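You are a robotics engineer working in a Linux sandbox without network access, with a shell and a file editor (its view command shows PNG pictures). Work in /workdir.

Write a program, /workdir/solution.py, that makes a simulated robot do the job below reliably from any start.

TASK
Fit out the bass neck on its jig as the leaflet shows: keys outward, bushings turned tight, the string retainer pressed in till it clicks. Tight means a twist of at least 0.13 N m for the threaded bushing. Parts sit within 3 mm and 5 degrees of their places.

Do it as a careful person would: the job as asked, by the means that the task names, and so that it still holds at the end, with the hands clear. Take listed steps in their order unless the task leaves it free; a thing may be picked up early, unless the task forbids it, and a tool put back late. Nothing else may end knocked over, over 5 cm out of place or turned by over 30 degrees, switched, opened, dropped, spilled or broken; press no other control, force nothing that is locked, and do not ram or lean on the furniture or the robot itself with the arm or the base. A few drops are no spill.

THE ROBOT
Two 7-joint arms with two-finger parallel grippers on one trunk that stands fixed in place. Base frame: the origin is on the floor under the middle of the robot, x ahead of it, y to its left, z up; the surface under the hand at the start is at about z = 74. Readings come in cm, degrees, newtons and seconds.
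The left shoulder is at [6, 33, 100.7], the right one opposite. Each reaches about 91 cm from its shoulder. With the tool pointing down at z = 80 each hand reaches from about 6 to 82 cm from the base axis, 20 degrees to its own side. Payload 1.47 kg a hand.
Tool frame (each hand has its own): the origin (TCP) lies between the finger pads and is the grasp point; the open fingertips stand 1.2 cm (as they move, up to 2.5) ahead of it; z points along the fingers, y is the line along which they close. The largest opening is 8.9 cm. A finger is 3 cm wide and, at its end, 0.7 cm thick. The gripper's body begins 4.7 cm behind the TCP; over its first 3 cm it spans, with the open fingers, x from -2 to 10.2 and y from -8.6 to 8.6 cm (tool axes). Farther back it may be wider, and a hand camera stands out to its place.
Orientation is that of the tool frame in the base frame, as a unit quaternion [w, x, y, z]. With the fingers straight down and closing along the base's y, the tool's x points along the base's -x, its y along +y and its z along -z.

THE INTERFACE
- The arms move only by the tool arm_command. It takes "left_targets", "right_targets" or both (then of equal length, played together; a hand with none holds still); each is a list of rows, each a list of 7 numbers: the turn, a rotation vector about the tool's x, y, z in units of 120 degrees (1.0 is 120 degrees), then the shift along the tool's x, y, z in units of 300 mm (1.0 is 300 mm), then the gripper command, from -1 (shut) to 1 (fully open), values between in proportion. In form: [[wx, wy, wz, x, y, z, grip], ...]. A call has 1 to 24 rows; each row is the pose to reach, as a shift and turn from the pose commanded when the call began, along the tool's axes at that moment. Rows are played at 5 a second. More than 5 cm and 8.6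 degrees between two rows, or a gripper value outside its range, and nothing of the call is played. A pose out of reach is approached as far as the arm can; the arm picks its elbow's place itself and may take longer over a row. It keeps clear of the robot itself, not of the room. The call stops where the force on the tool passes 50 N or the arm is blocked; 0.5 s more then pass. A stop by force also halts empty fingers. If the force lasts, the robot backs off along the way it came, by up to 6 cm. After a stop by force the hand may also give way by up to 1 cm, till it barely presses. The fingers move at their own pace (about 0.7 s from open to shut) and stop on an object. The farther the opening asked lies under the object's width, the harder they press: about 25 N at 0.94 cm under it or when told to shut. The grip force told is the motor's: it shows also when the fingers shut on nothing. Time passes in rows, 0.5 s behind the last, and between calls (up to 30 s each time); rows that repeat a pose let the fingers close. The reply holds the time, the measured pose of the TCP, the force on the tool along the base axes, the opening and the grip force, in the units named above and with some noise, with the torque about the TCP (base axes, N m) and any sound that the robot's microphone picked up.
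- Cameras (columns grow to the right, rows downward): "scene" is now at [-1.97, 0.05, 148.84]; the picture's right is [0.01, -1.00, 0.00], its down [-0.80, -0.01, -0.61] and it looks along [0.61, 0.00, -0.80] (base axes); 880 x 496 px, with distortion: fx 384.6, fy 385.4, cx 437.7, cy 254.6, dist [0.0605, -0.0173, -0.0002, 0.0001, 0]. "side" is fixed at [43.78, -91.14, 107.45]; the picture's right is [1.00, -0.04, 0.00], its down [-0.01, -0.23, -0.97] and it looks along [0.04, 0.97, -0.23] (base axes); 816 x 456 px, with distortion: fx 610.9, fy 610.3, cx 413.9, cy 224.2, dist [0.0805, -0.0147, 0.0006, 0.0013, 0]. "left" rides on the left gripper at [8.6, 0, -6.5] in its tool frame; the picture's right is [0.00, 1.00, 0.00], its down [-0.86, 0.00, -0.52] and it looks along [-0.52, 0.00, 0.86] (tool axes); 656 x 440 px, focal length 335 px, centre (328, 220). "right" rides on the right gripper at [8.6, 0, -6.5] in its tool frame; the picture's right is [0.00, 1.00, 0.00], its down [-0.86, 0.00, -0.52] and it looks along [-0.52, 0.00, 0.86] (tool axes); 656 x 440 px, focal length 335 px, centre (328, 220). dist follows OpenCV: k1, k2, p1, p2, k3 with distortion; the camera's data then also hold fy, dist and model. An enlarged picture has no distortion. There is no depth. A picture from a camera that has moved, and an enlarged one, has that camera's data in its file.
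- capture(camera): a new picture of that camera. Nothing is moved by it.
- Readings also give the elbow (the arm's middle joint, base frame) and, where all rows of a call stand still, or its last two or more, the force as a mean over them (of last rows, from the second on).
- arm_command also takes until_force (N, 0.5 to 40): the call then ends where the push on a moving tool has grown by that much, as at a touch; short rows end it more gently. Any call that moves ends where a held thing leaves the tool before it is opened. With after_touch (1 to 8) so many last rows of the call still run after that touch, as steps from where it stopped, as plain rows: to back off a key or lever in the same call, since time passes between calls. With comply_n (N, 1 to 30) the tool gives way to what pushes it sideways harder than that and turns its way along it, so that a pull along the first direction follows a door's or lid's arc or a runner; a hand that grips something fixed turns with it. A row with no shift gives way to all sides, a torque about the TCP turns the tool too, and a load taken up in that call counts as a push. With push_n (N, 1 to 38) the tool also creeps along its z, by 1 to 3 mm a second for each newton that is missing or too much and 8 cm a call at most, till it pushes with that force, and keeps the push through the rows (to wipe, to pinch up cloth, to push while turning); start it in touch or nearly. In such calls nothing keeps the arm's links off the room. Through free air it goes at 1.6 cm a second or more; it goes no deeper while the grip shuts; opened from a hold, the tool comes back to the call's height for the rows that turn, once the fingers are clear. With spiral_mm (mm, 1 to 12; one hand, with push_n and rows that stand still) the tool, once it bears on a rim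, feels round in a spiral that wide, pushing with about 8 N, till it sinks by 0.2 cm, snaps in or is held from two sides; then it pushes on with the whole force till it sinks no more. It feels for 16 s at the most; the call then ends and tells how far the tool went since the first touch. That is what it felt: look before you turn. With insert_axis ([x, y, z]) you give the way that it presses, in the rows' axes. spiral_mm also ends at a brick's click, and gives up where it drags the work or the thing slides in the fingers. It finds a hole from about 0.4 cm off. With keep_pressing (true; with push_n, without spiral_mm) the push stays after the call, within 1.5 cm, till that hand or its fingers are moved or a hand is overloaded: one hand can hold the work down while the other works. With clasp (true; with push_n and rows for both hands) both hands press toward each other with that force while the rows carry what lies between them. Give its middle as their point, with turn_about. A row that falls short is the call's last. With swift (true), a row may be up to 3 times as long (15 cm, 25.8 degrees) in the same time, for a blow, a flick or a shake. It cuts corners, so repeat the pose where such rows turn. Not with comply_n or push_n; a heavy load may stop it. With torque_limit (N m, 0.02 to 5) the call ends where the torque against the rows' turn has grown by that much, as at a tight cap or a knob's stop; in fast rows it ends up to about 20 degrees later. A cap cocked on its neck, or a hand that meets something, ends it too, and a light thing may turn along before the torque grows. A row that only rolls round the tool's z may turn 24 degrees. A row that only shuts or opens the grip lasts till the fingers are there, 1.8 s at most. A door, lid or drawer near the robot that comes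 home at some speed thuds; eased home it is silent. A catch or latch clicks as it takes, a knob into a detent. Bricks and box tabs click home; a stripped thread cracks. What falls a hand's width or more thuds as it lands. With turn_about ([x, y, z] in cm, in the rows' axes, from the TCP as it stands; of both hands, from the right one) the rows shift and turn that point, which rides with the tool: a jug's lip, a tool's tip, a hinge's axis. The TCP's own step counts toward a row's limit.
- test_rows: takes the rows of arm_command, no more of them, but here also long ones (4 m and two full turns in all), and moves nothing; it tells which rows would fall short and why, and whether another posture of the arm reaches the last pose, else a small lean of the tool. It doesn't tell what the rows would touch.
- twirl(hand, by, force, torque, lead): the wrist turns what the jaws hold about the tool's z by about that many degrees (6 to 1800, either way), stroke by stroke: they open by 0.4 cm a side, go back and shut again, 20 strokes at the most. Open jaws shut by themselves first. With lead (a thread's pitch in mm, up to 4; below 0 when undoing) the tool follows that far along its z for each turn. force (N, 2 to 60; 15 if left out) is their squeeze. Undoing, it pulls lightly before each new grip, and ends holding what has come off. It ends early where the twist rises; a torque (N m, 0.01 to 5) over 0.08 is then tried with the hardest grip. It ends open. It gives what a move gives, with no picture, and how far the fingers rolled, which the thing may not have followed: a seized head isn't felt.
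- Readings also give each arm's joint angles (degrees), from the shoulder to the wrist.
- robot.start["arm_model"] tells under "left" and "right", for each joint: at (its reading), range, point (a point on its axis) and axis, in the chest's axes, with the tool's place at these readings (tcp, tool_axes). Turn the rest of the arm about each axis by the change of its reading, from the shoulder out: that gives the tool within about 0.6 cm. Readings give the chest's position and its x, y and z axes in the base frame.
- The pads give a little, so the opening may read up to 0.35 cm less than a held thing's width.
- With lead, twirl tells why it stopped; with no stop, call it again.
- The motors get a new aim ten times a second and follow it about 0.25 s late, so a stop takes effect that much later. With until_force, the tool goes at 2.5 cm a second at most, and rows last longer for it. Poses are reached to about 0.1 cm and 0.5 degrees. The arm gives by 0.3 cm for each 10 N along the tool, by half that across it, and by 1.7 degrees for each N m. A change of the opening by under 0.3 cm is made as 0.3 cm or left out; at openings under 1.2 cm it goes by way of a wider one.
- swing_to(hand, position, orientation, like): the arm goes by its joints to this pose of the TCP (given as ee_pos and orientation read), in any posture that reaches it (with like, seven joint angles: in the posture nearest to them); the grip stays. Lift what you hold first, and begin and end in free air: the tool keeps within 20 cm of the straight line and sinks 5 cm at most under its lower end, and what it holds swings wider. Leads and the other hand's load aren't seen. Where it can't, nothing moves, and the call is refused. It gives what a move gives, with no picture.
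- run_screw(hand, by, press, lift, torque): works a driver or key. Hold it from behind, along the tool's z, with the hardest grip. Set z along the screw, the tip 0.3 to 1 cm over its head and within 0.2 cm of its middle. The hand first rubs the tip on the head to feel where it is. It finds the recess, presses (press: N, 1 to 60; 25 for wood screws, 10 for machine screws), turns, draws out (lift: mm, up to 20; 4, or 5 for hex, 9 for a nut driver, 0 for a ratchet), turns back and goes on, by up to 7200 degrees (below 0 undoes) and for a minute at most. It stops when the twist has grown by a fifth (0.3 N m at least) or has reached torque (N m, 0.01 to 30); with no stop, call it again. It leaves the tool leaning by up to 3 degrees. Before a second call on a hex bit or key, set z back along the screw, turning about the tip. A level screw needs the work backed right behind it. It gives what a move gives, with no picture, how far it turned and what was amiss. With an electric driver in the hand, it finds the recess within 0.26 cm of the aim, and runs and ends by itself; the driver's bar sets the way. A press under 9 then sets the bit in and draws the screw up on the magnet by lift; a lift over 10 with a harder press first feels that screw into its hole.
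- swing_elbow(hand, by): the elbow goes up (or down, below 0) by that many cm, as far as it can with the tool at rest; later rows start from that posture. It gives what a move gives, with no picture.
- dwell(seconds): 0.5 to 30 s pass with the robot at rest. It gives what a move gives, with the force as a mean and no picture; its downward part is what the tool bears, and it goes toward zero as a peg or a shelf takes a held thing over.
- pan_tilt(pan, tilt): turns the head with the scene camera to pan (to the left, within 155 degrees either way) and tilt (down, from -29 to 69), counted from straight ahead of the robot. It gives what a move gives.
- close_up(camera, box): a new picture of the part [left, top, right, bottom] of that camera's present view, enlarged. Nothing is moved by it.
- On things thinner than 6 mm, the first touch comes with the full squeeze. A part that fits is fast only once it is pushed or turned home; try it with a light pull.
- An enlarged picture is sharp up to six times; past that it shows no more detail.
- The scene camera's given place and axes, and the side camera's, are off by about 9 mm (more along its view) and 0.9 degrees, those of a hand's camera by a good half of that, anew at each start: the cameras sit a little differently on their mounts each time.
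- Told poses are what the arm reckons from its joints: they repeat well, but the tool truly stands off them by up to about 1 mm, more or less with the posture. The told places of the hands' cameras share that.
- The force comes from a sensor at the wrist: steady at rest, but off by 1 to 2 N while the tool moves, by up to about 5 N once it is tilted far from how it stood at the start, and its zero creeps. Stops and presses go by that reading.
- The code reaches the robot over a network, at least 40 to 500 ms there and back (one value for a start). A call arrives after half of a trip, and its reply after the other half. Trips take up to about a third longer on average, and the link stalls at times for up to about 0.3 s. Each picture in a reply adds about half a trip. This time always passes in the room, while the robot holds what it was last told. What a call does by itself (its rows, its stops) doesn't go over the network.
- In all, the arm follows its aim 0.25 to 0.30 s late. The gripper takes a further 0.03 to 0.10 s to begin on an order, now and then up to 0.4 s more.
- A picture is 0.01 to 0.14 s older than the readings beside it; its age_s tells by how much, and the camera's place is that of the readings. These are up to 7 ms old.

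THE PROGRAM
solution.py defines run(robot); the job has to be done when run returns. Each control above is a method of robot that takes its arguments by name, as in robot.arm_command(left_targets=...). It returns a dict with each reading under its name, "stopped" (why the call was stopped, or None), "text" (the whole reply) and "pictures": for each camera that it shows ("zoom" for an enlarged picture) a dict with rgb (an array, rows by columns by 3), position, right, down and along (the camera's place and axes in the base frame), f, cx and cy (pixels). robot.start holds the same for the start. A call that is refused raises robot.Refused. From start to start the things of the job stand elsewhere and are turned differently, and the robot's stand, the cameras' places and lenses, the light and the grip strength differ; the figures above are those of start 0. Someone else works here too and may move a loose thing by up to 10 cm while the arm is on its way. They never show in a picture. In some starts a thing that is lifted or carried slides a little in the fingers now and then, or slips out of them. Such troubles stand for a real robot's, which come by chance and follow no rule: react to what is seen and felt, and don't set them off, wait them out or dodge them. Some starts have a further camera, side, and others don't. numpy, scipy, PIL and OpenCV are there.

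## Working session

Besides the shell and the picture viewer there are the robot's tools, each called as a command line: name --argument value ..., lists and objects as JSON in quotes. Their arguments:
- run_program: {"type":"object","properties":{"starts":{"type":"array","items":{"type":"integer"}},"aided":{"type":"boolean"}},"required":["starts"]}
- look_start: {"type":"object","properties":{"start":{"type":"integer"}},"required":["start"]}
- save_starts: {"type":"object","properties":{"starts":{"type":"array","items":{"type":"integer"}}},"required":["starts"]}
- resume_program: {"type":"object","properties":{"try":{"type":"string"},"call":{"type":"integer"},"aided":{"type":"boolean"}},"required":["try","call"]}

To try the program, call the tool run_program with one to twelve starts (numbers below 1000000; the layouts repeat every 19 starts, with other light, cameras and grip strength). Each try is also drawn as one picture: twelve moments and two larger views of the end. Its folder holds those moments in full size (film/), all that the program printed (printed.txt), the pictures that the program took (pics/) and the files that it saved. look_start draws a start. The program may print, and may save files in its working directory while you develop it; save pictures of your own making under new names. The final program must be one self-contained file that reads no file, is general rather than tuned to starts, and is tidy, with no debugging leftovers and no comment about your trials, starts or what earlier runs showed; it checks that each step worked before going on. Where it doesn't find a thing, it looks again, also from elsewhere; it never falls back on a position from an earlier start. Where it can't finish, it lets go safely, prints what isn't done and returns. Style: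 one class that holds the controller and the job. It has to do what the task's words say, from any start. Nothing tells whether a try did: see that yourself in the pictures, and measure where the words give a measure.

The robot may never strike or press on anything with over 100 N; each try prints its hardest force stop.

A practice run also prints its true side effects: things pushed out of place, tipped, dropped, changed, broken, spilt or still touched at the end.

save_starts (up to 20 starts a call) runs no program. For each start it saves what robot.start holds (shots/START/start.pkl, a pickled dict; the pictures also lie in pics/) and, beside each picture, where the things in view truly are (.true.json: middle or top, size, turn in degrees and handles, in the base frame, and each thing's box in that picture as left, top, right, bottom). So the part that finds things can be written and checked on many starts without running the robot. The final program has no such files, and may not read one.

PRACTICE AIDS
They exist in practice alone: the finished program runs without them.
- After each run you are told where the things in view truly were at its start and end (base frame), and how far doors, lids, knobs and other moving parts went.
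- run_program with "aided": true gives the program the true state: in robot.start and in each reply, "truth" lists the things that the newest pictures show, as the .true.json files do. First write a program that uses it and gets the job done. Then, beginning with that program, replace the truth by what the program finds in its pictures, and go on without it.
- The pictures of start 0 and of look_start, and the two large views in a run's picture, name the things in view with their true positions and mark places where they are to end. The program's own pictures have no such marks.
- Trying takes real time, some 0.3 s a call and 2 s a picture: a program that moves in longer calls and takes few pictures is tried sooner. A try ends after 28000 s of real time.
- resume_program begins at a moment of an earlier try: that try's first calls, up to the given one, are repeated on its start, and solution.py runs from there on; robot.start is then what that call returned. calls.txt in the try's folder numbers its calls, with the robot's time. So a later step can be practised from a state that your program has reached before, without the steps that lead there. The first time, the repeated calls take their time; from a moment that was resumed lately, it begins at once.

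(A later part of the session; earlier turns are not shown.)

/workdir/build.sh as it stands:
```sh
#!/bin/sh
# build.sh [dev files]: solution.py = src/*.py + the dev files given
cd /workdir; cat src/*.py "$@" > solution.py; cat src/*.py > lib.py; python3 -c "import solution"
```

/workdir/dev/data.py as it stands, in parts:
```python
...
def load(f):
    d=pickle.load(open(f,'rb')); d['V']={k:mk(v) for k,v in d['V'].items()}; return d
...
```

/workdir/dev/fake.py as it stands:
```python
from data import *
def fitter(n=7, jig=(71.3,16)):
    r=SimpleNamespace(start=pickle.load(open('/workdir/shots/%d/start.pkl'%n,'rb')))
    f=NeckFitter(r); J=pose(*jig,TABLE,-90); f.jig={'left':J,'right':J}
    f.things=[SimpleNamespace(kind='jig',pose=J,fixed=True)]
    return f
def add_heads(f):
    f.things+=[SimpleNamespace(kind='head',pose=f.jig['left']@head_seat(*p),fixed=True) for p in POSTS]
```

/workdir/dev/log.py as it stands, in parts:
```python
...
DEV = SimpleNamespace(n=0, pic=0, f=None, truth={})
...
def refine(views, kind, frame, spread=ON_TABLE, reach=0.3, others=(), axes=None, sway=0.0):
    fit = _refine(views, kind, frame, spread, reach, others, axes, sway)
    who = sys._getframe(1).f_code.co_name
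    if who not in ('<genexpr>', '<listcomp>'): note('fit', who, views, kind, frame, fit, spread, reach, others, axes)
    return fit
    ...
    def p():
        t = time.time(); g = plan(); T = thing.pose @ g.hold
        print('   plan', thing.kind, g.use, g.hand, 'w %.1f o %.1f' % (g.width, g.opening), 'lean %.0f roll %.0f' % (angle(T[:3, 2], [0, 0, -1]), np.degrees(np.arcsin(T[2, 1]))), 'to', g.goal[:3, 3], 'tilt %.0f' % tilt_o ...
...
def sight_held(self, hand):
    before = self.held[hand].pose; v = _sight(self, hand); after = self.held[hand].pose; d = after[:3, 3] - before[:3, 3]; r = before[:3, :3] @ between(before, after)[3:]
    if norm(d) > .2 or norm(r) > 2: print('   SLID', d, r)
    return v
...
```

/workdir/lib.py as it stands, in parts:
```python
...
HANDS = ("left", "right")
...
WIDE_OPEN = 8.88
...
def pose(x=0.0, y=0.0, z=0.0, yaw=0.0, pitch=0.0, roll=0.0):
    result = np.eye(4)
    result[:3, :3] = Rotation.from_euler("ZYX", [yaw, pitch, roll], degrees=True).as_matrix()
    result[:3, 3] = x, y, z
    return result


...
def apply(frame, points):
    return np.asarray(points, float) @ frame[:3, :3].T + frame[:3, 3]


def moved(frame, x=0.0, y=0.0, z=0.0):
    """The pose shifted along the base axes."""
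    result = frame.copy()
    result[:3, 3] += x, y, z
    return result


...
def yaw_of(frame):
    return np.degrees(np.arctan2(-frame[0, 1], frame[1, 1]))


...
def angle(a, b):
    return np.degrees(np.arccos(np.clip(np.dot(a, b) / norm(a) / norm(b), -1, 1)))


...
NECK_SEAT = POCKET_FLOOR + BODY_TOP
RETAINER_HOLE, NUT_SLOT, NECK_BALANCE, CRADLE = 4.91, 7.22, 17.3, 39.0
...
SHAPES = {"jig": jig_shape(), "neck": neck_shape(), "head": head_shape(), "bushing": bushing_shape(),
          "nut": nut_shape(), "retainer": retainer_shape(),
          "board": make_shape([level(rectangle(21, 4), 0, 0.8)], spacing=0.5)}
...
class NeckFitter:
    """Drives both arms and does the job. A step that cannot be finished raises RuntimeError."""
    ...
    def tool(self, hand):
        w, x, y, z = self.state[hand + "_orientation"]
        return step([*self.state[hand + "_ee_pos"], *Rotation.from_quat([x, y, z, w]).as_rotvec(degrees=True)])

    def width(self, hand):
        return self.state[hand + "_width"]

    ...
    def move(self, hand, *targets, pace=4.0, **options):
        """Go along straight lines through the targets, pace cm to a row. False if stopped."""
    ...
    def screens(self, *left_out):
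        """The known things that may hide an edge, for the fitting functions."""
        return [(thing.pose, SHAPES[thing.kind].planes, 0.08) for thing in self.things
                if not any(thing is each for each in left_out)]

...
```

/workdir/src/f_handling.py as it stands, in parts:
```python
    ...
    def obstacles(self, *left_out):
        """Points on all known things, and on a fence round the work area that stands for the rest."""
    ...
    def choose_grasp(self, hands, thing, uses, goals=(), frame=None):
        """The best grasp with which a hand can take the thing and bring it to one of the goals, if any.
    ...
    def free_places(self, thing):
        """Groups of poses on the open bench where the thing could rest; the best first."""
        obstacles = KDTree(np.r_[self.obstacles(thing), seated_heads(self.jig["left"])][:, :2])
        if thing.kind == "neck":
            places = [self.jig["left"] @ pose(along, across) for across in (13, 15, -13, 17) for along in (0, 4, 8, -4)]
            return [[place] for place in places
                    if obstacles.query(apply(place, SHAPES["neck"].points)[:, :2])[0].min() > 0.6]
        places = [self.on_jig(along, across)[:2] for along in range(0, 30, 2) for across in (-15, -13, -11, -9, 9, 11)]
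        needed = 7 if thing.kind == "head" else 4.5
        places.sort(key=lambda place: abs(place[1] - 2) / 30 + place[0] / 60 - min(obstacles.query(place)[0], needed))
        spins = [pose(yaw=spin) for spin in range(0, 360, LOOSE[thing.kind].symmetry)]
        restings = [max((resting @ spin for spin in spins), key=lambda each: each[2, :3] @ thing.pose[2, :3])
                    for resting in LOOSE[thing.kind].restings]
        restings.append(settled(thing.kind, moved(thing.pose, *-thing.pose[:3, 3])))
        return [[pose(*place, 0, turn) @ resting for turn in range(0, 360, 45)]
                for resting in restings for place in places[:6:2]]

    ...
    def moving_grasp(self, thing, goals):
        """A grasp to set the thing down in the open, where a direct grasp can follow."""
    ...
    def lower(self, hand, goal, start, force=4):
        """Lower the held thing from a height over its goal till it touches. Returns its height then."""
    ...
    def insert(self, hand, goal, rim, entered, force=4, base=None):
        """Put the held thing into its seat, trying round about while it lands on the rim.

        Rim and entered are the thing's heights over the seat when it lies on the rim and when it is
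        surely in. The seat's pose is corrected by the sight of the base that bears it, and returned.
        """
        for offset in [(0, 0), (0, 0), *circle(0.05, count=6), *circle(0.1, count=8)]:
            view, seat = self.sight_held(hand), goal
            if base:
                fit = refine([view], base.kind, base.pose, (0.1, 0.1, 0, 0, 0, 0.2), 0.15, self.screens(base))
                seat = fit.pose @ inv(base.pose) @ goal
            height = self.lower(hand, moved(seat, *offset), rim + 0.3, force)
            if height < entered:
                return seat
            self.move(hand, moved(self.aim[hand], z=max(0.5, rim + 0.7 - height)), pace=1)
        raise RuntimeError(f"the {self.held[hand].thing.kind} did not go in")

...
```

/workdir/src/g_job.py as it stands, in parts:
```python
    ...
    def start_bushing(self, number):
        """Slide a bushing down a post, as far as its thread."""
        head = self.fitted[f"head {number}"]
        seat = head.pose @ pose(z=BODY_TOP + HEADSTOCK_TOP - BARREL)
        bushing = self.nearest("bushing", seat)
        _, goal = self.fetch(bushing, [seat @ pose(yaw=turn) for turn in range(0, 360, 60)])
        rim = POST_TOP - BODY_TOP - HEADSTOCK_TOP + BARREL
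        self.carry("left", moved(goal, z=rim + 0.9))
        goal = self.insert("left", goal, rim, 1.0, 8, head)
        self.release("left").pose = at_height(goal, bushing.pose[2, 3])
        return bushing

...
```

```bash
cd /workdir && cat > dev/x_sweep.py <<'E'
_insert = NeckFitter.insert
def insert(self, hand, goal, rim, entered, force=4, base=None):
    if self.held[hand].thing.kind != 'bushing': return _insert(self, hand, goal, rim, entered, force, base)
    view = self.sight_held(hand)
    fit = refine([view], base.kind, base.pose, (0.1, 0.1, 0, 0, 0, 0.2), 0.15, self.screens(base))
    seat = fit.pose @ inv(base.pose) @ goal
    out = []
    for dx, dy in [(x, 0) for x in (-.1, -.14, -.06, -.18, -.02, -.22, .02, .06)] + [(-.1, y) for y in (.04, -.04, .08, -.08, .12, -.12)]:
        target = seat @ inv(self.held[hand].pose) @ pose(dx, dy)
        self.move(hand, moved(target, z=rim + .5), pace=1.5)
        self.move(hand, moved(target, z=rim - .8), pace=0.12, until_force=2.5)
        out.append((dx, dy, round(float(self.tool(hand)[2, 3] - target[2, 3]), 2)))
        self.move(hand, moved(target, z=rim + .9), pace=1.5)
    print('   SWEEP x', ' '.join('%+.2f:%.2f' % (o[0], o[2]) for o in sorted(out[:8])), '| y', ' '.join('%+.2f:%.2f' % (o[1], o[2]) for o in sorted(out[8:])))
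    return _insert(self, hand, goal, rim, entered, force, base)
NeckFitter.insert = insert
_steps = NeckFitter.steps
NeckFitter.steps = lambda self: {k: v for k, v in _steps(self).items() if k not in ('nut', 'retainer', 'tightening 2', 'tightening 3', 'tightening 4')}
E
./build.sh dev/log.py dev/x_sweep.py
```

```text
(no output)
```

run_program --starts '[7,11,12,17]' --aided true

```text
start 7: the program ran to its end; ended at 992 s after 482 calls; force stops 0; side effects: none; picture: runs/021_start7/film.png
truly, at the start (base frame, cm): machine head middle [60.1, 20.3, 76.4], turned 16.0 degrees; machine head middle [53.3, 2.7, 76.4], turned -1.0 degrees; machine head middle [61.5, -3.1, 76.4], turned 159.0 degrees; machine head middle [60.8, 7.0, 76.4], turned -75.0 degrees; bass neck middle [86.3, -5.7, 75.0], turned -82.0 degrees; bone nut middle [64.4, -22.6, 74.6], turned 70.0 degrees; threaded bushing middle [62.1, 13.3, 74.8], turned 74.0 degrees; threaded bushing middle [53.0, -26.2, 74.8], turned 142.0 degrees; threaded bushing middle [63.6, -9.6, 74.8], turned 151.0 degrees; threaded bushing middle [59.8, -15.6, 75.6], turned 73.0 degrees; string retainer middle [55.8, -6.5, 74.8], turned -100.0 degrees; bushing board middle [58.5, -22.7, 74.9], turned -90.0 degrees; burnt valve middle [60.8, 54.0, 79.2], turned -90.0 degrees
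truly, at the end (base frame, cm): machine head middle [75.9, 18.6, 77.6], turned 90.0 degrees; machine head middle [66.7, 13.5, 77.6], turned -90.0 degrees; machine head middle [75.9, 13.5, 77.6], turned 90.0 degrees; machine head middle [66.7, 18.6, 77.6], turned -91.0 degrees; bass neck middle [71.4, -2.2, 77.6], turned -90.0 degrees; bone nut middle [64.4, -22.6, 74.6], turned 70.0 degrees; threaded bushing middle [68.8, 18.5, 78.0], turned 72.0 degrees; threaded bushing middle [73.8, 13.6, 78.6], turned -150.0 degrees; threaded bushing middle [73.8, 18.6, 78.6], turned 150.0 degrees; threaded bushing middle [68.8, 13.5, 78.6], turned 90.0 degrees; string retainer middle [55.8, -6.5, 74.8], turned -100.0 degrees; burnt valve middle [60.8, 54.0, 79.2], turned -90.0 degrees; valve holder middle [60.8, 54.0, 74.9], turned -90.0 degrees; power lead middle [62.5, -46.2, 74.2]; patch lead middle [62.3, -54.7, 74.3]; bushing board middle [58.4, -23.1, 74.9], turned -89.0 degrees
real 721s bushing 2: the bushing has moved|The neck is fitted out.

start 11: the program ran to its end; ended at 1150 s after 527 calls; force stops 0; side effects: none; picture: runs/021_start11/film.png
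truly, at the start (base frame, cm): machine head middle [66.1, 29.6, 76.4], turned 31.0 degrees; machine head middle [57.0, 35.6, 76.4], turned 161.0 degrees; machine head middle [49.1, 33.0, 76.4], turned -70.0 degrees; machine head middle [51.4, 8.2, 76.4], turned 134.0 degrees; bass neck middle [78.3, -4.2, 75.0], turned 83.0 degrees; bone nut middle [43.4, 17.5, 74.6], turned -69.0 degrees; threaded bushing middle [54.1, -11.2, 74.8], turned 115.0 degrees; threaded bushing middle [42.7, -28.1, 74.8], turned 12.0 degrees; threaded bushing middle [68.2, 1.1, 74.8], turned 85.0 degrees; threaded bushing middle [66.4, -31.8, 74.8], turned -163.0 degrees; string retainer middle [43.1, -8.0, 74.8], turned 133.0 degrees; bushing board middle [48.3, -22.5, 74.9], turned -90.0 degrees; burnt valve middle [50.8, 54.0, 79.2], turned -90.0 degrees; scrap tray middle [65.3, 50.5, 75.5], turned -90.0 degrees; valve holder middle [50.8, 54.0, 74.9], turned -90.0 degrees; power lead middle [52.5, -46.2, 74.2]
truly, at the end (base frame, cm): machine head middle [65.9, 18.5, 77.6], turned 90.0 degrees; machine head middle [65.9, 13.5, 77.6], turned 90.0 degrees; machine head middle [56.7, 18.5, 77.6], turned -90.0 degrees; machine head middle [56.7, 13.5, 77.6], turned -90.0 degrees; bass neck middle [61.3, -2.2, 77.6], turned -90.0 degrees; bone nut middle [43.4, 17.5, 74.6], turned -69.0 degrees; threaded bushing middle [63.8, 18.5, 78.6], turned 150.0 degrees; threaded bushing middle [58.8, 13.5, 78.6], turned 90.0 degrees; threaded bushing middle [58.8, 18.5, 78.0], turned 74.0 degrees; threaded bushing middle [63.8, 13.5, 78.6], turned -90.0 degrees; string retainer middle [43.1, -8.0, 74.8], turned 133.0 degrees; burnt valve middle [50.8, 54.0, 79.2], turned -90.0 degrees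; valve holder middle [50.8, 54.0, 74.9], turned -90.0 degrees; power lead middle [52.5, -46.2, 74.2]; patch lead middle [52.3, -54.8, 74.3]; power lead middle [52.5, -63.4, 74.2]
real 813s The neck is fitted out.

start 12: the program ran to its end; ended at 1038 s after 528 calls; force stops 0; side effects: none; picture: runs/021_start12/film.png
truly, at the start (base frame, cm): machine head middle [56.9, 29.8, 76.4], turned -84.0 degrees; machine head middle [48.6, 11.1, 76.4], turned 119.0 degrees; machine head middle [65.7, 23.5, 76.4], turned -103.0 degrees; machine head middle [47.6, -4.9, 76.4], turned 123.0 degrees; bass neck middle [78.5, 3.2, 75.0], turned -93.0 degrees; bone nut middle [50.9, 3.1, 74.6], turned 159.0 degrees; threaded bushing middle [55.0, -2.2, 74.8], turned 163.0 degrees; threaded bushing middle [43.5, -31.2, 74.8], turned 1.0 degrees; threaded bushing middle [67.4, -22.6, 74.8], turned -138.0 degrees; threaded bushing middle [67.9, -10.1, 74.8], turned 153.0 degrees; string retainer middle [55.7, -19.2, 74.8], turned 11.0 degrees; bushing board middle [48.3, -22.5, 74.9], turned -90.0 degrees; power lead middle [52.5, -46.2, 74.2]; power plug middle [63.7, -44.1, 74.5], turned 90.0 degrees; power plug middle [63.7, -48.3, 74.5], turned 90.0 degrees; patch lead middle [52.3, -54.7, 74.3]
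truly, at the end (base frame, cm): machine head middle [56.7, 18.6, 77.6], turned -91.0 degrees; machine head middle [56.7, 13.5, 77.6], turned -90.0 degrees; machine head middle [65.9, 18.5, 77.6], turned 90.0 degrees; machine head middle [65.9, 13.5, 77.6], turned 90.0 degrees; bass neck middle [61.2, -2.2, 77.6], turned -90.0 degrees; bone nut middle [50.9, 3.1, 74.6], turned 159.0 degrees; threaded bushing middle [58.8, 18.5, 78.0], turned 133.0 degrees; threaded bushing middle [63.8, 13.5, 78.6], turned 90.0 degrees; threaded bushing middle [58.8, 13.5, 78.6], turned -90.0 degrees; threaded bushing middle [63.8, 18.5, 78.6], turned -150.0 degrees; string retainer middle [55.7, -19.2, 74.8], turned 11.0 degrees; burnt valve middle [50.8, 54.0, 79.2], turned -90.0 degrees; valve holder middle [50.8, 54.0, 74.9], turned -90.0 degrees; power lead middle [52.5, -46.2, 74.2]; patch lead middle [52.3, -54.7, 74.3]; power lead middle [52.5, -63.4, 74.2]
real 774s head 1: the head is not properly in the fingers|bushing 2: the bushing is not properly in the fingers|The neck is fitted out.

start 17: the program ran to its end; ended at 916 s after 444 calls; force stops 0; side effects: none; picture: runs/021_start17/film.png
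truly, at the start (base frame, cm): machine head middle [38.0, 17.6, 76.4], turned -2.0 degrees; machine head middle [38.0, 33.4, 76.4], turned 74.0 degrees; machine head middle [51.6, 28.1, 76.4], turned 69.0 degrees; machine head middle [36.6, -2.9, 76.4], turned 59.0 degrees; bass neck middle [62.7, 11.3, 75.0], turned -87.0 degrees; bone nut middle [42.0, 11.5, 74.6], turned 15.0 degrees; threaded bushing middle [59.5, -16.8, 74.8], turned 60.0 degrees; threaded bushing middle [45.3, -25.3, 74.8], turned 136.0 degrees; threaded bushing middle [61.7, -28.0, 74.8], turned 135.0 degrees; threaded bushing middle [44.6, 3.4, 74.8], turned -99.0 degrees; string retainer middle [32.1, -26.4, 74.8], turned 47.0 degrees; bushing board middle [38.3, -22.5, 74.9], turned -90.0 degrees; power lead middle [42.5, -46.2, 74.2]; power plug middle [53.7, -44.1, 74.5], turned 90.0 degrees; power plug middle [53.7, -48.3, 74.5], turned 90.0 degrees
truly, at the end (base frame, cm): machine head middle [46.7, 18.6, 77.6], turned -91.0 degrees; machine head middle [55.9, 13.5, 77.6], turned 90.0 degrees; machine head middle [55.9, 18.6, 77.6], turned 90.0 degrees; machine head middle [46.7, 13.5, 77.6], turned -90.0 degrees; bass neck middle [51.3, -2.2, 77.6], turned -90.0 degrees; bone nut middle [42.0, 11.5, 74.6], turned 15.0 degrees; threaded bushing middle [53.8, 18.6, 78.6], turned 150.0 degrees; threaded bushing middle [48.8, 13.5, 78.6], turned 150.0 degrees; threaded bushing middle [53.8, 13.5, 78.6], turned -150.0 degrees; threaded bushing middle [48.8, 18.5, 78.0], turned -105.0 degrees; string retainer middle [32.1, -26.4, 74.8], turned 47.0 degrees; burnt valve middle [40.8, 54.0, 79.2], turned -90.0 degrees; power lead middle [42.5, -46.2, 74.2]; valve holder middle [40.8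, 54.0, 74.9], turned -90.0 degrees; patch lead middle [42.3, -54.7, 74.3]; power lead middle [42.5, -63.4, 74.2]
real 690s bushing 4: the bushing is not properly in the fingers|The neck is fitted out.
```

```bash
cd /workdir; grep -H SWEEP runs/021_*/log.txt | sed 's/runs.021_//; s/.log.txt: *SWEEP//'; for s in 7 11 12; do ./lg 21:$s "== fit_neck" 150 | sed '/== start_bushing/,$d' | grep "plan\|grip<take\|SLID\|-> \|neck:\|move<take.*n=3"; done; grep -h -B4 "not properly" runs/021_start1[27]/log.txt | sed 's/ q \[.*\] M \[[^]]*\]//' | cut -c1-170
```

```text
start11 x -0.22:2.72 -0.18:2.61 -0.14:2.12 -0.10:2.12 -0.06:2.03 -0.02:2.15 +0.02:2.69 +0.06:2.72 | y -0.12:2.10 -0.08:2.08 -0.04:2.01 +0.04:2.06 +0.08:2.08 +0.12:2.73
start11 x -0.22:2.09 -0.18:2.07 -0.14:2.04 -0.10:2.03 -0.06:2.02 -0.02:2.60 +0.02:2.64 +0.06:2.72 | y -0.12:2.05 -0.08:2.06 -0.04:2.09 +0.04:2.09 +0.08:2.60 +0.12:2.67
start11 x -0.22:2.19 -0.18:2.10 -0.14:2.07 -0.10:2.59 -0.06:2.03 -0.02:2.62 +0.02:2.65 +0.06:2.77 | y -0.12:1.98 -0.08:2.04 -0.04:2.08 +0.04:2.10 +0.08:2.61 +0.12:2.68
start11 x -0.22:2.05 -0.18:2.06 -0.14:2.04 -0.10:2.05 -0.06:2.06 -0.02:2.00 +0.02:2.68 +0.06:2.71 | y -0.12:2.00 -0.08:2.14 -0.04:2.62 +0.04:2.58 +0.08:2.58 +0.12:2.76
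start12 x -0.22:2.66 -0.18:2.04 -0.14:2.05 -0.10:2.00 -0.06:2.02 -0.02:2.59 +0.02:2.66 +0.06:2.71 | y -0.12:2.56 -0.08:2.09 -0.04:2.04 +0.04:2.08 +0.08:2.06 +0.12:2.70
start12 x -0.22:2.19 -0.18:2.10 -0.14:2.07 -0.10:2.06 -0.06:2.04 -0.02:2.63 +0.02:2.67 +0.06:2.73 | y -0.12:2.08 -0.08:2.08 -0.04:2.06 +0.04:2.01 +0.08:2.67 +0.12:2.72
start12 x -0.22:2.12 -0.18:2.06 -0.14:2.57 -0.10:2.05 -0.06:2.58 -0.02:2.63 +0.02:2.71 +0.06:2.71 | y -0.12:2.59 -0.08:2.00 -0.04:2.58 +0.04:2.05 +0.08:2.74 +0.12:2.70
start12 x -0.22:2.06 -0.18:2.01 -0.14:2.06 -0.10:2.07 -0.06:2.02 -0.02:2.65 +0.02:2.67 +0.06:2.77 | y -0.12:2.61 -0.08:2.59 -0.04:2.06 +0.04:2.61 +0.08:2.09 +0.12:2.64
start17 x -0.22:2.08 -0.18:2.06 -0.14:2.06 -0.10:2.02 -0.06:2.05 -0.02:2.64 +0.02:2.71 +0.06:2.76 | y -0.12:2.68 -0.08:2.63 -0.04:2.63 +0.04:2.08 +0.08:2.63 +0.12:2.72
start17 x -0.22:2.13 -0.18:2.09 -0.14:2.02 -0.10:2.04 -0.06:2.63 -0.02:2.61 +0.02:2.65 +0.06:2.69 | y -0.12:2.62 -0.08:2.11 -0.04:2.04 +0.04:2.06 +0.08:2.62 +0.12:2.65
start17 x -0.22:2.62 -0.18:2.05 -0.14:2.06 -0.10:2.04 -0.06:2.05 -0.02:2.04 +0.02:2.67 +0.06:2.74 | y -0.12:2.19 -0.08:2.09 -0.04:2.03 +0.04:2.03 +0.08:2.04 +0.12:2.68
start17 x -0.22:2.62 -0.18:2.08 -0.14:2.11 -0.10:2.09 -0.06:2.09 -0.02:2.03 +0.02:2.70 +0.06:2.74 | y -0.12:2.17 -0.08:2.06 -0.04:2.10 +0.04:2.02 +0.08:2.64 +0.12:2.71
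start7 x -0.22:2.11 -0.18:2.11 -0.14:2.05 -0.10:2.00 -0.06:2.63 -0.02:2.67 +0.02:2.74 +0.06:2.67 | y -0.12:2.07 -0.08:2.04 -0.04:2.07 +0.04:2.00 +0.08:2.08 +0.12:2.67
start7 x -0.22:2.02 -0.18:2.04 -0.14:2.04 -0.10:2.04 -0.06:1.99 -0.02:2.63 +0.02:2.69 +0.06:2.77 | y -0.12:2.09 -0.08:2.05 -0.04:2.04 +0.04:2.63 +0.08:2.64 +0.12:2.64
start7 x -0.22:2.55 -0.18:2.34 -0.14:2.29 -0.10:2.02 -0.06:2.08 -0.02:2.09 +0.02:2.71 +0.06:2.80 | y -0.12:2.63 -0.08:2.02 -0.04:2.03 +0.04:2.10 +0.08:2.02 +0.12:2.65
start7 x -0.22:2.29 -0.18:2.10 -0.14:1.95 -0.10:2.06 -0.06:2.02 -0.02:2.68 +0.02:2.67 +0.06:2.73 | y -0.12:2.05 -0.08:2.10 -0.04:2.05 +0.04:2.63 +0.08:2.63 +0.12:2.65
 plan neck fit right w 4.8 o 6.8 lean 32 roll 12 to [71.26 16.01 76.6 ] tilt 0 0.7s
 plan neck fit right w 4.8 o 6.8 lean 32 roll 12 to [71.26 16.01 76.6 ] tilt 0 1.2s
#149 283s move<take r n=3 {'uf': 5} [81.88 -7.25 77.3 ] yaw -97.2 tilt 31.9 w 6.79 F [-0.2, 0.5, -0.4] 
#150 285s grip<take r n=2 [81.93 -7.3 77.36] yaw -97.2 tilt 32.0 w 4.84 F [0.8, 0.8, 1.7] 
#151 286s move<take r n=3 [81.87 -7.34 78.45] yaw -97.2 tilt 32.3 w 4.84 F [-0.3, 0.6, -4.0] 
 -> lower 0.099
 -> press -0.07
 plan neck fit right w 4.8 o 6.8 lean 17 roll -8 to [61.3 16.01 76.6 ] tilt 0 1.3s
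 plan neck fit right w 4.8 o 6.8 lean 17 roll -8 to [61.3 16.01 76.6 ] tilt 0 1.2s
#171 324s grip<take r n=2 [77.82 -5.75 77.08] yaw 83.3 tilt 17.0 w 4.80 F [-0.7, -0.1, 1.7] 
#172 326s move<take r n=3 [77.82 -5.72 78.28] yaw 83.3 tilt 16.8 w 4.80 F [0.4, -0.8, -3.4] 
 -> lower 0.02
 -> press 0.01
 plan neck fit left w 4.8 o 6.8 lean 31 roll -8 to [61.14 16.03 76.6 ] tilt 0 1.0s
 plan neck fit left w 4.8 o 6.8 lean 19 roll -12 to [61.14 16.03 76.6 ] tilt 0 0.9s
#139 268s move<take l n=3 {'uf': 5} [78.02 4.81 77.25] yaw 87.4 tilt 19.2 w 6.80 F [-0.6, 0.5, 0.3] 
#140 269s grip<take l n=2 [78.09 4.82 77.31] yaw 87.4 tilt 19.2 w 4.80 F [-0.3, 0.1, 1.6] 
#141 270s move<take l n=3 [78.12 4.78 78.54] yaw 87.4 tilt 19.2 w 4.80 F [0.1, -0.1, -2.8] 
 -> lower -0.028
 -> press -0.06
#45 93s move<take arm_c l n=3 {'until_force': 5} [58.88 30.05 78.88] yaw 35.6 tilt 0.1 w 2.33 F [-0.2, 0.0, 0.6] 
#46 94s grip<take arm_c l n=2  [58.89 30.05 78.9 ] yaw 35.6 tilt 0.1 w 0.88 F [-0.1, -0.1, 0.8] 
#47 95s move<take arm_c l n=3  [58.89 30.04 80.04] yaw 35.6 tilt 0.0 w 0.88 F [-0.7, 0.2, -0.9] 
#48 97s move<carry arm_c l n=8  [58.61 18.57 81.44] yaw 30.3 tilt 0.2 w 0.00 F [0.0, 0.1, 0.3] stopped in row 7 (left hand): the held thing left the tool
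head 1: the head is not properly in the fingers
--
#251 575s move<travel arm_c r n=3  [ 67.88 -10.32  81.52] yaw -177.1 tilt 0.3 w 2.67 F [0.2, -0.6, 0.4] 
   fit take bushing [252] sup 0.95 ev 22 [ 67.87 -10.18  74.  ] yaw 32.9 tilt 0 d [0.03 0.08 0.   0.   0.   0.09]
#253 578s move<take arm_c r n=3 {'until_force': 5} [ 67.85 -10.23  77.44] yaw -177.3 tilt 0.3 w 2.67 F [0.0, -0.5, 0.5] 
#254 579s grip<take arm_c r n=2  [ 67.85 -10.23  77.45] yaw -177.3 tilt 0.3 w 0.00 F [0.0, -0.6, 0.5] 
bushing 2: the bushing is not properly in the fingers
--
#359 764s move<travel arm_c l n=3  [36.37  2.21 81.54] yaw 135.0 tilt 0.2 w 2.64 F [-0.4, 0.1, -0.3] 
   fit take bushing [360] sup 0.96 ev 24 [36.36  2.23 74.  ] yaw 45.0 tilt 0 d [-0.05  0.    0.    0.    0.   -0.19]
#361 767s move<take arm_c l n=3 {'until_force': 5} [36.37  2.19 77.57] yaw 135.0 tilt 0.2 w 2.64 F [-0.3, -0.2, 0.0] 
#362 768s grip<take arm_c l n=2  [36.37  2.19 77.57] yaw 135.0 tilt 0.2 w 0.00 F [-0.4, 0.0, 0.1] 
bushing 4: the bushing is not properly in the fingers
```

```bash
cd /workdir && for s in 12 17; do grep -A40 "bushing.*not properly" runs/021_start$s/log.txt | grep "things\|inspect" | head -2 | cut -c1-260; done; grep -A45 "head 1: the head" runs/021_start12/log.txt | grep "things\|inspect\|plan" | cut -c1-200; grep -c . runs/021_start7/log.txt
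```

```text
   things [('board', [48.3, -22.5], 90), ('bushing', [70.8, -15.9], 30), ('bushing', [67.3, -22.7], 40), ('bushing', [43.6, -31.3], 0), ('nut', [50.8, 3.2], 160), ('retainer', [55.1, -19.3], 0)]
   best inspect bushing [270, 272] sup 0.92 ev 40 [ 70.89 -16.04  74.  ] yaw 31.5 tilt 0 d [-0.02 -0.15  0.    0.    0.    1.52]
   things [('board', [38.3, -22.5], 90), ('bushing', [35.5, -4.4], 40), ('nut', [42.0, 11.5], 15), ('retainer', [31.8, -26.8], 0)]
   best inspect bushing [378, 380] sup 0.94 ev 42 [35.5  -4.33 74.  ] yaw 43.0 tilt 0 d [0.05 0.07 0.   0.   0.   2.96]
   things [('neck', [79.1, 21.5], -93), ('board', [48.3, -22.5], 90), ('head', [45.7, -6.0], 125), ('head', [67.6, 23.1], -100), ('head', [60.1, 24.3], -90), ('head', [46.6, 10.2], 115), ('bushing', [
   plan head fit left w 0.9 o 2.3 lean 0 roll 0 to [58.64 18.53 75.2 ] tilt 0 0.0s
   best inspect head [64, 66] sup 0.90 ev 76 [60.29 24.43 74.  ] yaw -91.9 tilt 0 d [-0.08  0.2   0.    0.    0.   -1.93]
   plan head fit left w 0.9 o 2.3 lean 0 roll 0 to [58.64 18.53 75.2 ] tilt 0 0.0s
   plan head fit left w 0.9 o 2.3 lean 0 roll 0 to [63.64 18.53 75.2 ] tilt 0 0.1s
   best inspect head [80, 82] sup 0.87 ev 80 [67.66 23.06 74.  ] yaw -103.5 tilt 0 d [ 0.02  0.07  0.    0.    0.   -3.46]
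   plan head fit left w 0.9 o 2.3 lean 0 roll 0 to [63.64 18.53 75.2 ] tilt 0 0.1s
558
```

```bash
cd /workdir && python3 - <<'E'
def sub(f,a,b):
    s=open(f).read(); assert s.count(a)==1,(f,a,s.count(a)); open(f,'w').write(s.replace(a,b))
sub('src/f_handling.py','''            places = [self.jig["left"] @ pose(along, across) for across in (13, 15, -13, 17) for along in (0, 4, 8, -4)]
            return [[place] for place in places
                    if obstacles.query(apply(place, SHAPES["neck"].points)[:, :2])[0].min() > 0.6]
''','''            places = [self.jig["left"] @ pose(along, across, 0, turn) for along in (0, 5, -5)
                      for across in (-18, -16, -14, 13.5, 15, 17) for turn in (0, -3, -6, -9, -12)]
            places = [place for place in places
                      if obstacles.query(apply(place, SHAPES["neck"].points)[:, :2])[0].min() > 0.6]
            return [[place] for place in sorted(places, key=lambda place: apply(place, [NECK_BALANCE, 0, 0])[0])]
''')
sub('src/f_handling.py','''    def insert(self, hand, goal, rim, entered, force=4, base=None):
        """Put the held thing into its seat, trying round about while it lands on the rim.

        Rim and entered are the thing's heights over the seat when it lies on the rim and when it is
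        surely in. The seat's pose is corrected by the sight of the base that bears it, and returned.
        """''','''    def insert(self, hand, goal, rim, entered, force=4, base=None, parallax=0.0):
        """Put the held thing into its seat, trying round about while it lands on the rim.

        Rim and entered are the thing's heights over the seat when it lies on the rim and when it is
        surely in. The seat's pose is corrected by the sight of the base that bears it, and returned.
        Parallax is how much farther from the camera the tool has to go than the picture tells.
        """''')
sub('src/f_handling.py','''            height = self.lower(hand, moved(seat, *offset), rim + 0.3, force)''','''            height = self.lower(hand, moved(seat, *offset - parallax * view.tool[:2, 0]), rim + 0.3, force)''')
sub('src/g_job.py','self.insert("left", goal, rim, 1.0, 8, head)','self.insert("left", goal, rim, 1.0, 6, head, parallax=0.13)')
E
./build.sh dev/log.py; cd dev; ls ../runs/020_start7/state2*; cat > t_rec.py <<'E'
from fake import *
f=fitter(); s=pickle.load(open('../runs/020_start7/state235.pkl','rb')); vars(f).update(s)
print([(t.kind,t.pose[:3,3]) for t in f.things])
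neck=[t for t in f.things if t.kind=='neck'][0]; goals=[f.jig['left']@pose(z=NECK_SEAT)]
t=time.time(); P=f.free_places(neck); print([(p[0][:2,3],round(yaw_of(p[0]))) for p in P],time.time()-t)
g=f.choose_grasp(HANDS,neck,['fit','move']); print(g and (g.hand,g.total),time.time()-t)
g=f.moving_grasp(neck,goals); T=neck.pose@g.hold; print(g.hand,g.total,g.goal[:3,3],yaw_of(g.goal),angle(T[:3,2],[0,0,-1]),np.degrees(np.arcsin(T[2,1])),time.time()-t)
E
python3 t_rec.py
```

```text
../runs/020_start7/state206.pkl
../runs/020_start7/state235.pkl
../runs/020_start7/state263.pkl
../runs/020_start7/state291.pkl
[('jig', array([71.26, 16.03, 74.  ])), ('head', array([73.75, 18.53, 75.2 ])), ('head', array([68.75, 18.53, 75.2 ])), ('head', array([68.76, 13.53, 75.2 ])), ('head', array([73.76, 13.53, 75.2 ])), ('board', array([ 58.47, -22.73,  74.  ])), ('bushing', array([63.56, -9.64, 74.  ])), ('bushing', array([ 53.06, -26.14,  74.  ])), ('bushing', array([60.31,  5.98, 74.  ])), ('bushing', array([ 59.68, -15.64,  74.  ])), ('nut', array([ 64.4 , -22.54,  74.  ])), ('retainer', array([55.82, -6.  , 74.4 ])), ('neck', array([67.79, 14.06, 77.83]))]
[(array([53.25, 21.02]), -102), (array([53.26, 16.02]), -102), (array([53.26, 11.02]), -102), (array([53.25, 21.02]), -99), (array([53.26, 16.02]), -99), (array([53.26, 11.02]), -99), (array([53.25, 21.02]), -96), (array([55.25, 21.02]), -102), (array([55.26, 16.02]), -102), (array([55.26, 11.02]), -102), (array([53.25, 21.02]), -93), (array([55.25, 21.02]), -99), (array([55.26, 16.02]), -99), (array([57.25, 21.02]), -102), (array([84.76, 11.04]), -99), (array([84.75, 21.04]), -96), (array([84.76, 16.04]), -96), (array([84.76, 11.04]), -96), (array([86.25, 21.04]), -99), (array([86.26, 16.04]), -99), (array([86.26, 11.04]), -99), (array([84.75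, 21.04]), -93), (array([84.76, 16.04]), -93), (array([84.76, 11.04]), -93), (array([86.25, 21.04]), -96), (array([86.26, 16.04]), -96), (array([86.26, 11.04]), -96), (array([88.25, 21.04]), -102), (array([88.26, 16.04]), -102), (array([88.26, 11.04]), -102), (array([84.75, 21.04]), -90), (array([84.76, 16.04]), -90), (array([84.76, 11.04]), -90), (array([86.25, 21.04]), -93), (array([86.26, 16.04]), -93), (array([86.26, 11.04]), -93), (array([88.25, 21.04]), -99), (array([88.26, 16.04]), -99), (array([88.26, 11.04]), -99), (array([86.25, 21.04]), -90), (array([86.26, 16.04]), -90), (array([86.26, 11.04]), -90), (array([88.25, 21.04]), -96), (array([88.26, 16.04]), -96), (array([88.26, 11.04]), -96), (array([88.25, 21.04]), -93), (array([88.26, 16.04]), -93), (array([88.26, 11.04]), -93), (array([88.25, 21.04]), -90), (array([88.26, 16.04]), -90), (array([88.26, 11.04]), -90)] 0.11942863464355469
('left', np.float64(1.2323153666724904)) 0.5900063514709473
left 1.680973676257169 [53.25 21.02 74.  ] -101.96580603950746 11.369391022345743 5.729375130847738 1.523036241531372
```

```bash
cd /workdir && python3 - <<'E'
def sub(f,a,b):
    s=open(f).read(); assert s.count(a)==1,(f,a,s.count(a)); open(f,'w').write(s.replace(a,b))
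sub('src/f_handling.py','''            places = [self.jig["left"] @ pose(along, across, 0, turn) for along in (0, 5, -5)
                      for across in (-18, -16, -14, 13.5, 15, 17) for turn in (0, -3, -6, -9, -12)]
            places = [place for place in places
                      if obstacles.query(apply(place, SHAPES["neck"].points)[:, :2])[0].min() > 0.6]
            return [[place] for place in sorted(places, key=lambda place: apply(place, [NECK_BALANCE, 0, 0])[0])]
''','''            spots = [(-14, 0), (-16, 0), *product((13.5, 15, 17), (0, -4, -8))]
            places = [self.jig["left"] @ pose(along, across, 0, turn) for across, turn in spots for along in (0, 5, -5)]
            return [[place] for place in places
                    if obstacles.query(apply(place, SHAPES["neck"].points)[:, :2])[0].min() > 0.6]
''')
E
./build.sh dev/log.py; cd dev; python3 t_rec.py | tail -3
```

```text
[(array([84.76, 16.04]), -90), (array([84.76, 11.04]), -90), (array([84.75, 21.04]), -90), (array([84.76, 16.04]), -94), (array([84.76, 11.04]), -94), (array([84.75, 21.04]), -94), (array([84.76, 16.04]), -98), (array([84.76, 11.04]), -98), (array([84.75, 21.04]), -98), (array([86.26, 16.04]), -90), (array([86.26, 11.04]), -90), (array([86.25, 21.04]), -90), (array([86.26, 16.04]), -94), (array([86.26, 11.04]), -94), (array([86.25, 21.04]), -94), (array([86.26, 16.04]), -98), (array([86.26, 11.04]), -98), (array([86.25, 21.04]), -98), (array([88.26, 16.04]), -90), (array([88.26, 11.04]), -90), (array([88.25, 21.04]), -90), (array([88.26, 16.04]), -94), (array([88.26, 11.04]), -94), (array([88.25, 21.04]), -94), (array([88.26, 16.04]), -98), (array([88.26, 11.04]), -98), (array([88.25, 21.04]), -98)] 0.03874087333679199
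('left', np.float64(1.2323153666724904)) 0.5106379985809326
right 8.842465164494417 [84.76 16.04 74.  ] -97.96580603950746 37.52892878416045 13.696235522986587 15.452022075653076
```

View /workdir/runs/021_start7/film.png

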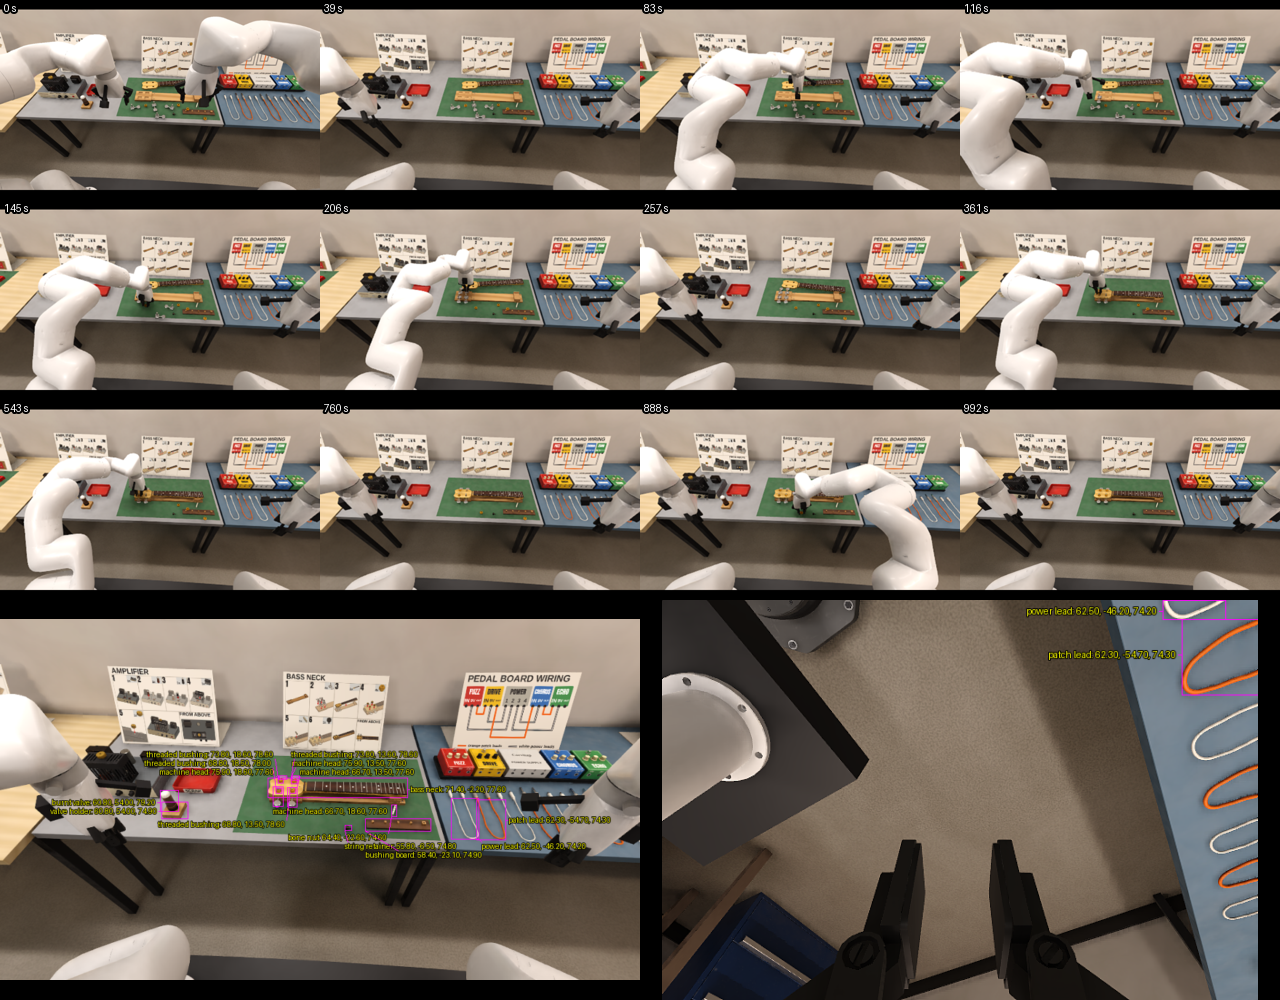

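```bash
cd /workdir && cat > dev/x_drop.py <<'E'
# practice only: open the fingers in mid carry to test the recovery
START = int(os.getcwd().split('start')[-1]) if 'start' in os.getcwd() else 0
RNG = np.random.default_rng(START + SEED)
PLAN = {k: [n, RNG.uniform(*r)] for k, (n, r) in SCHEDULE(START).items()}
_carry, _call2 = NeckFitter.carry, NeckFitter.call
DEV.drop = None
def carry(self, hand, goal):
    k = self.held[hand].thing.kind
    if k in PLAN and sys._getframe(1).f_code.co_name not in ('put_down',):
        PLAN[k][0] -= 1
        if PLAN[k][0] == 0: DEV.drop = PLAN[k][1]
    return _carry(self, hand, goal)
def call2(self, control, **a):
    if DEV.drop and control == 'arm_command':
        key = [k for k in a if k.endswith('_targets')][0]; h = key[:-8]; rows = a[key]
        k = min(len(rows) - 1, int(DEV.drop * len(rows))); DEV.drop = None
        g = 2 * (self.width(h) + 1.6) / WIDE_OPEN - 1
        rows = [r[:6] + [g if i >= k - 1 else r[6]] for i, r in enumerate(rows[:k + 1])]
        _call2(self, control, **{key: rows})
        kind = self.held[h].thing.kind
        _call2(self, control, **{key: [[0, 0, 0, 0, 0, -0.1, g]] * 2})
        r = _call2(self, control, **{key: [[0, 0, 0, 0, 0, 0, -1]] * 2})
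        self.aim[h] = self.tool(h)
        t = self.robot.capture(camera='scene').get('truth', [])
        print('   DROPPED', kind, 'at', self.tool(h)[:3, 3], [(x['name'][:6], x['centre'], x.get('yaw'), x.get('tilt')) for x in t if kind in x['name']])
        return dict(r, stopped='the held thing left the tool')
    return _call2(self, control, **a)
NeckFitter.carry, NeckFitter.call = carry, call2
E
cat > dev/s1.py <<'E'
SEED = 0
def SCHEDULE(s):
    if s % 2: return dict(neck=(1, (.55, 1)), bushing=(3, (.7, 1)))
    return dict(head=(3, (.6, 1)), bushing=(2, (.7, 1)), nut=(1, (.7, 1)), retainer=(1, (.7, 1)))
E
./build.sh dev/log.py dev/s1.py dev/x_drop.py
```

```text
(no output)
```

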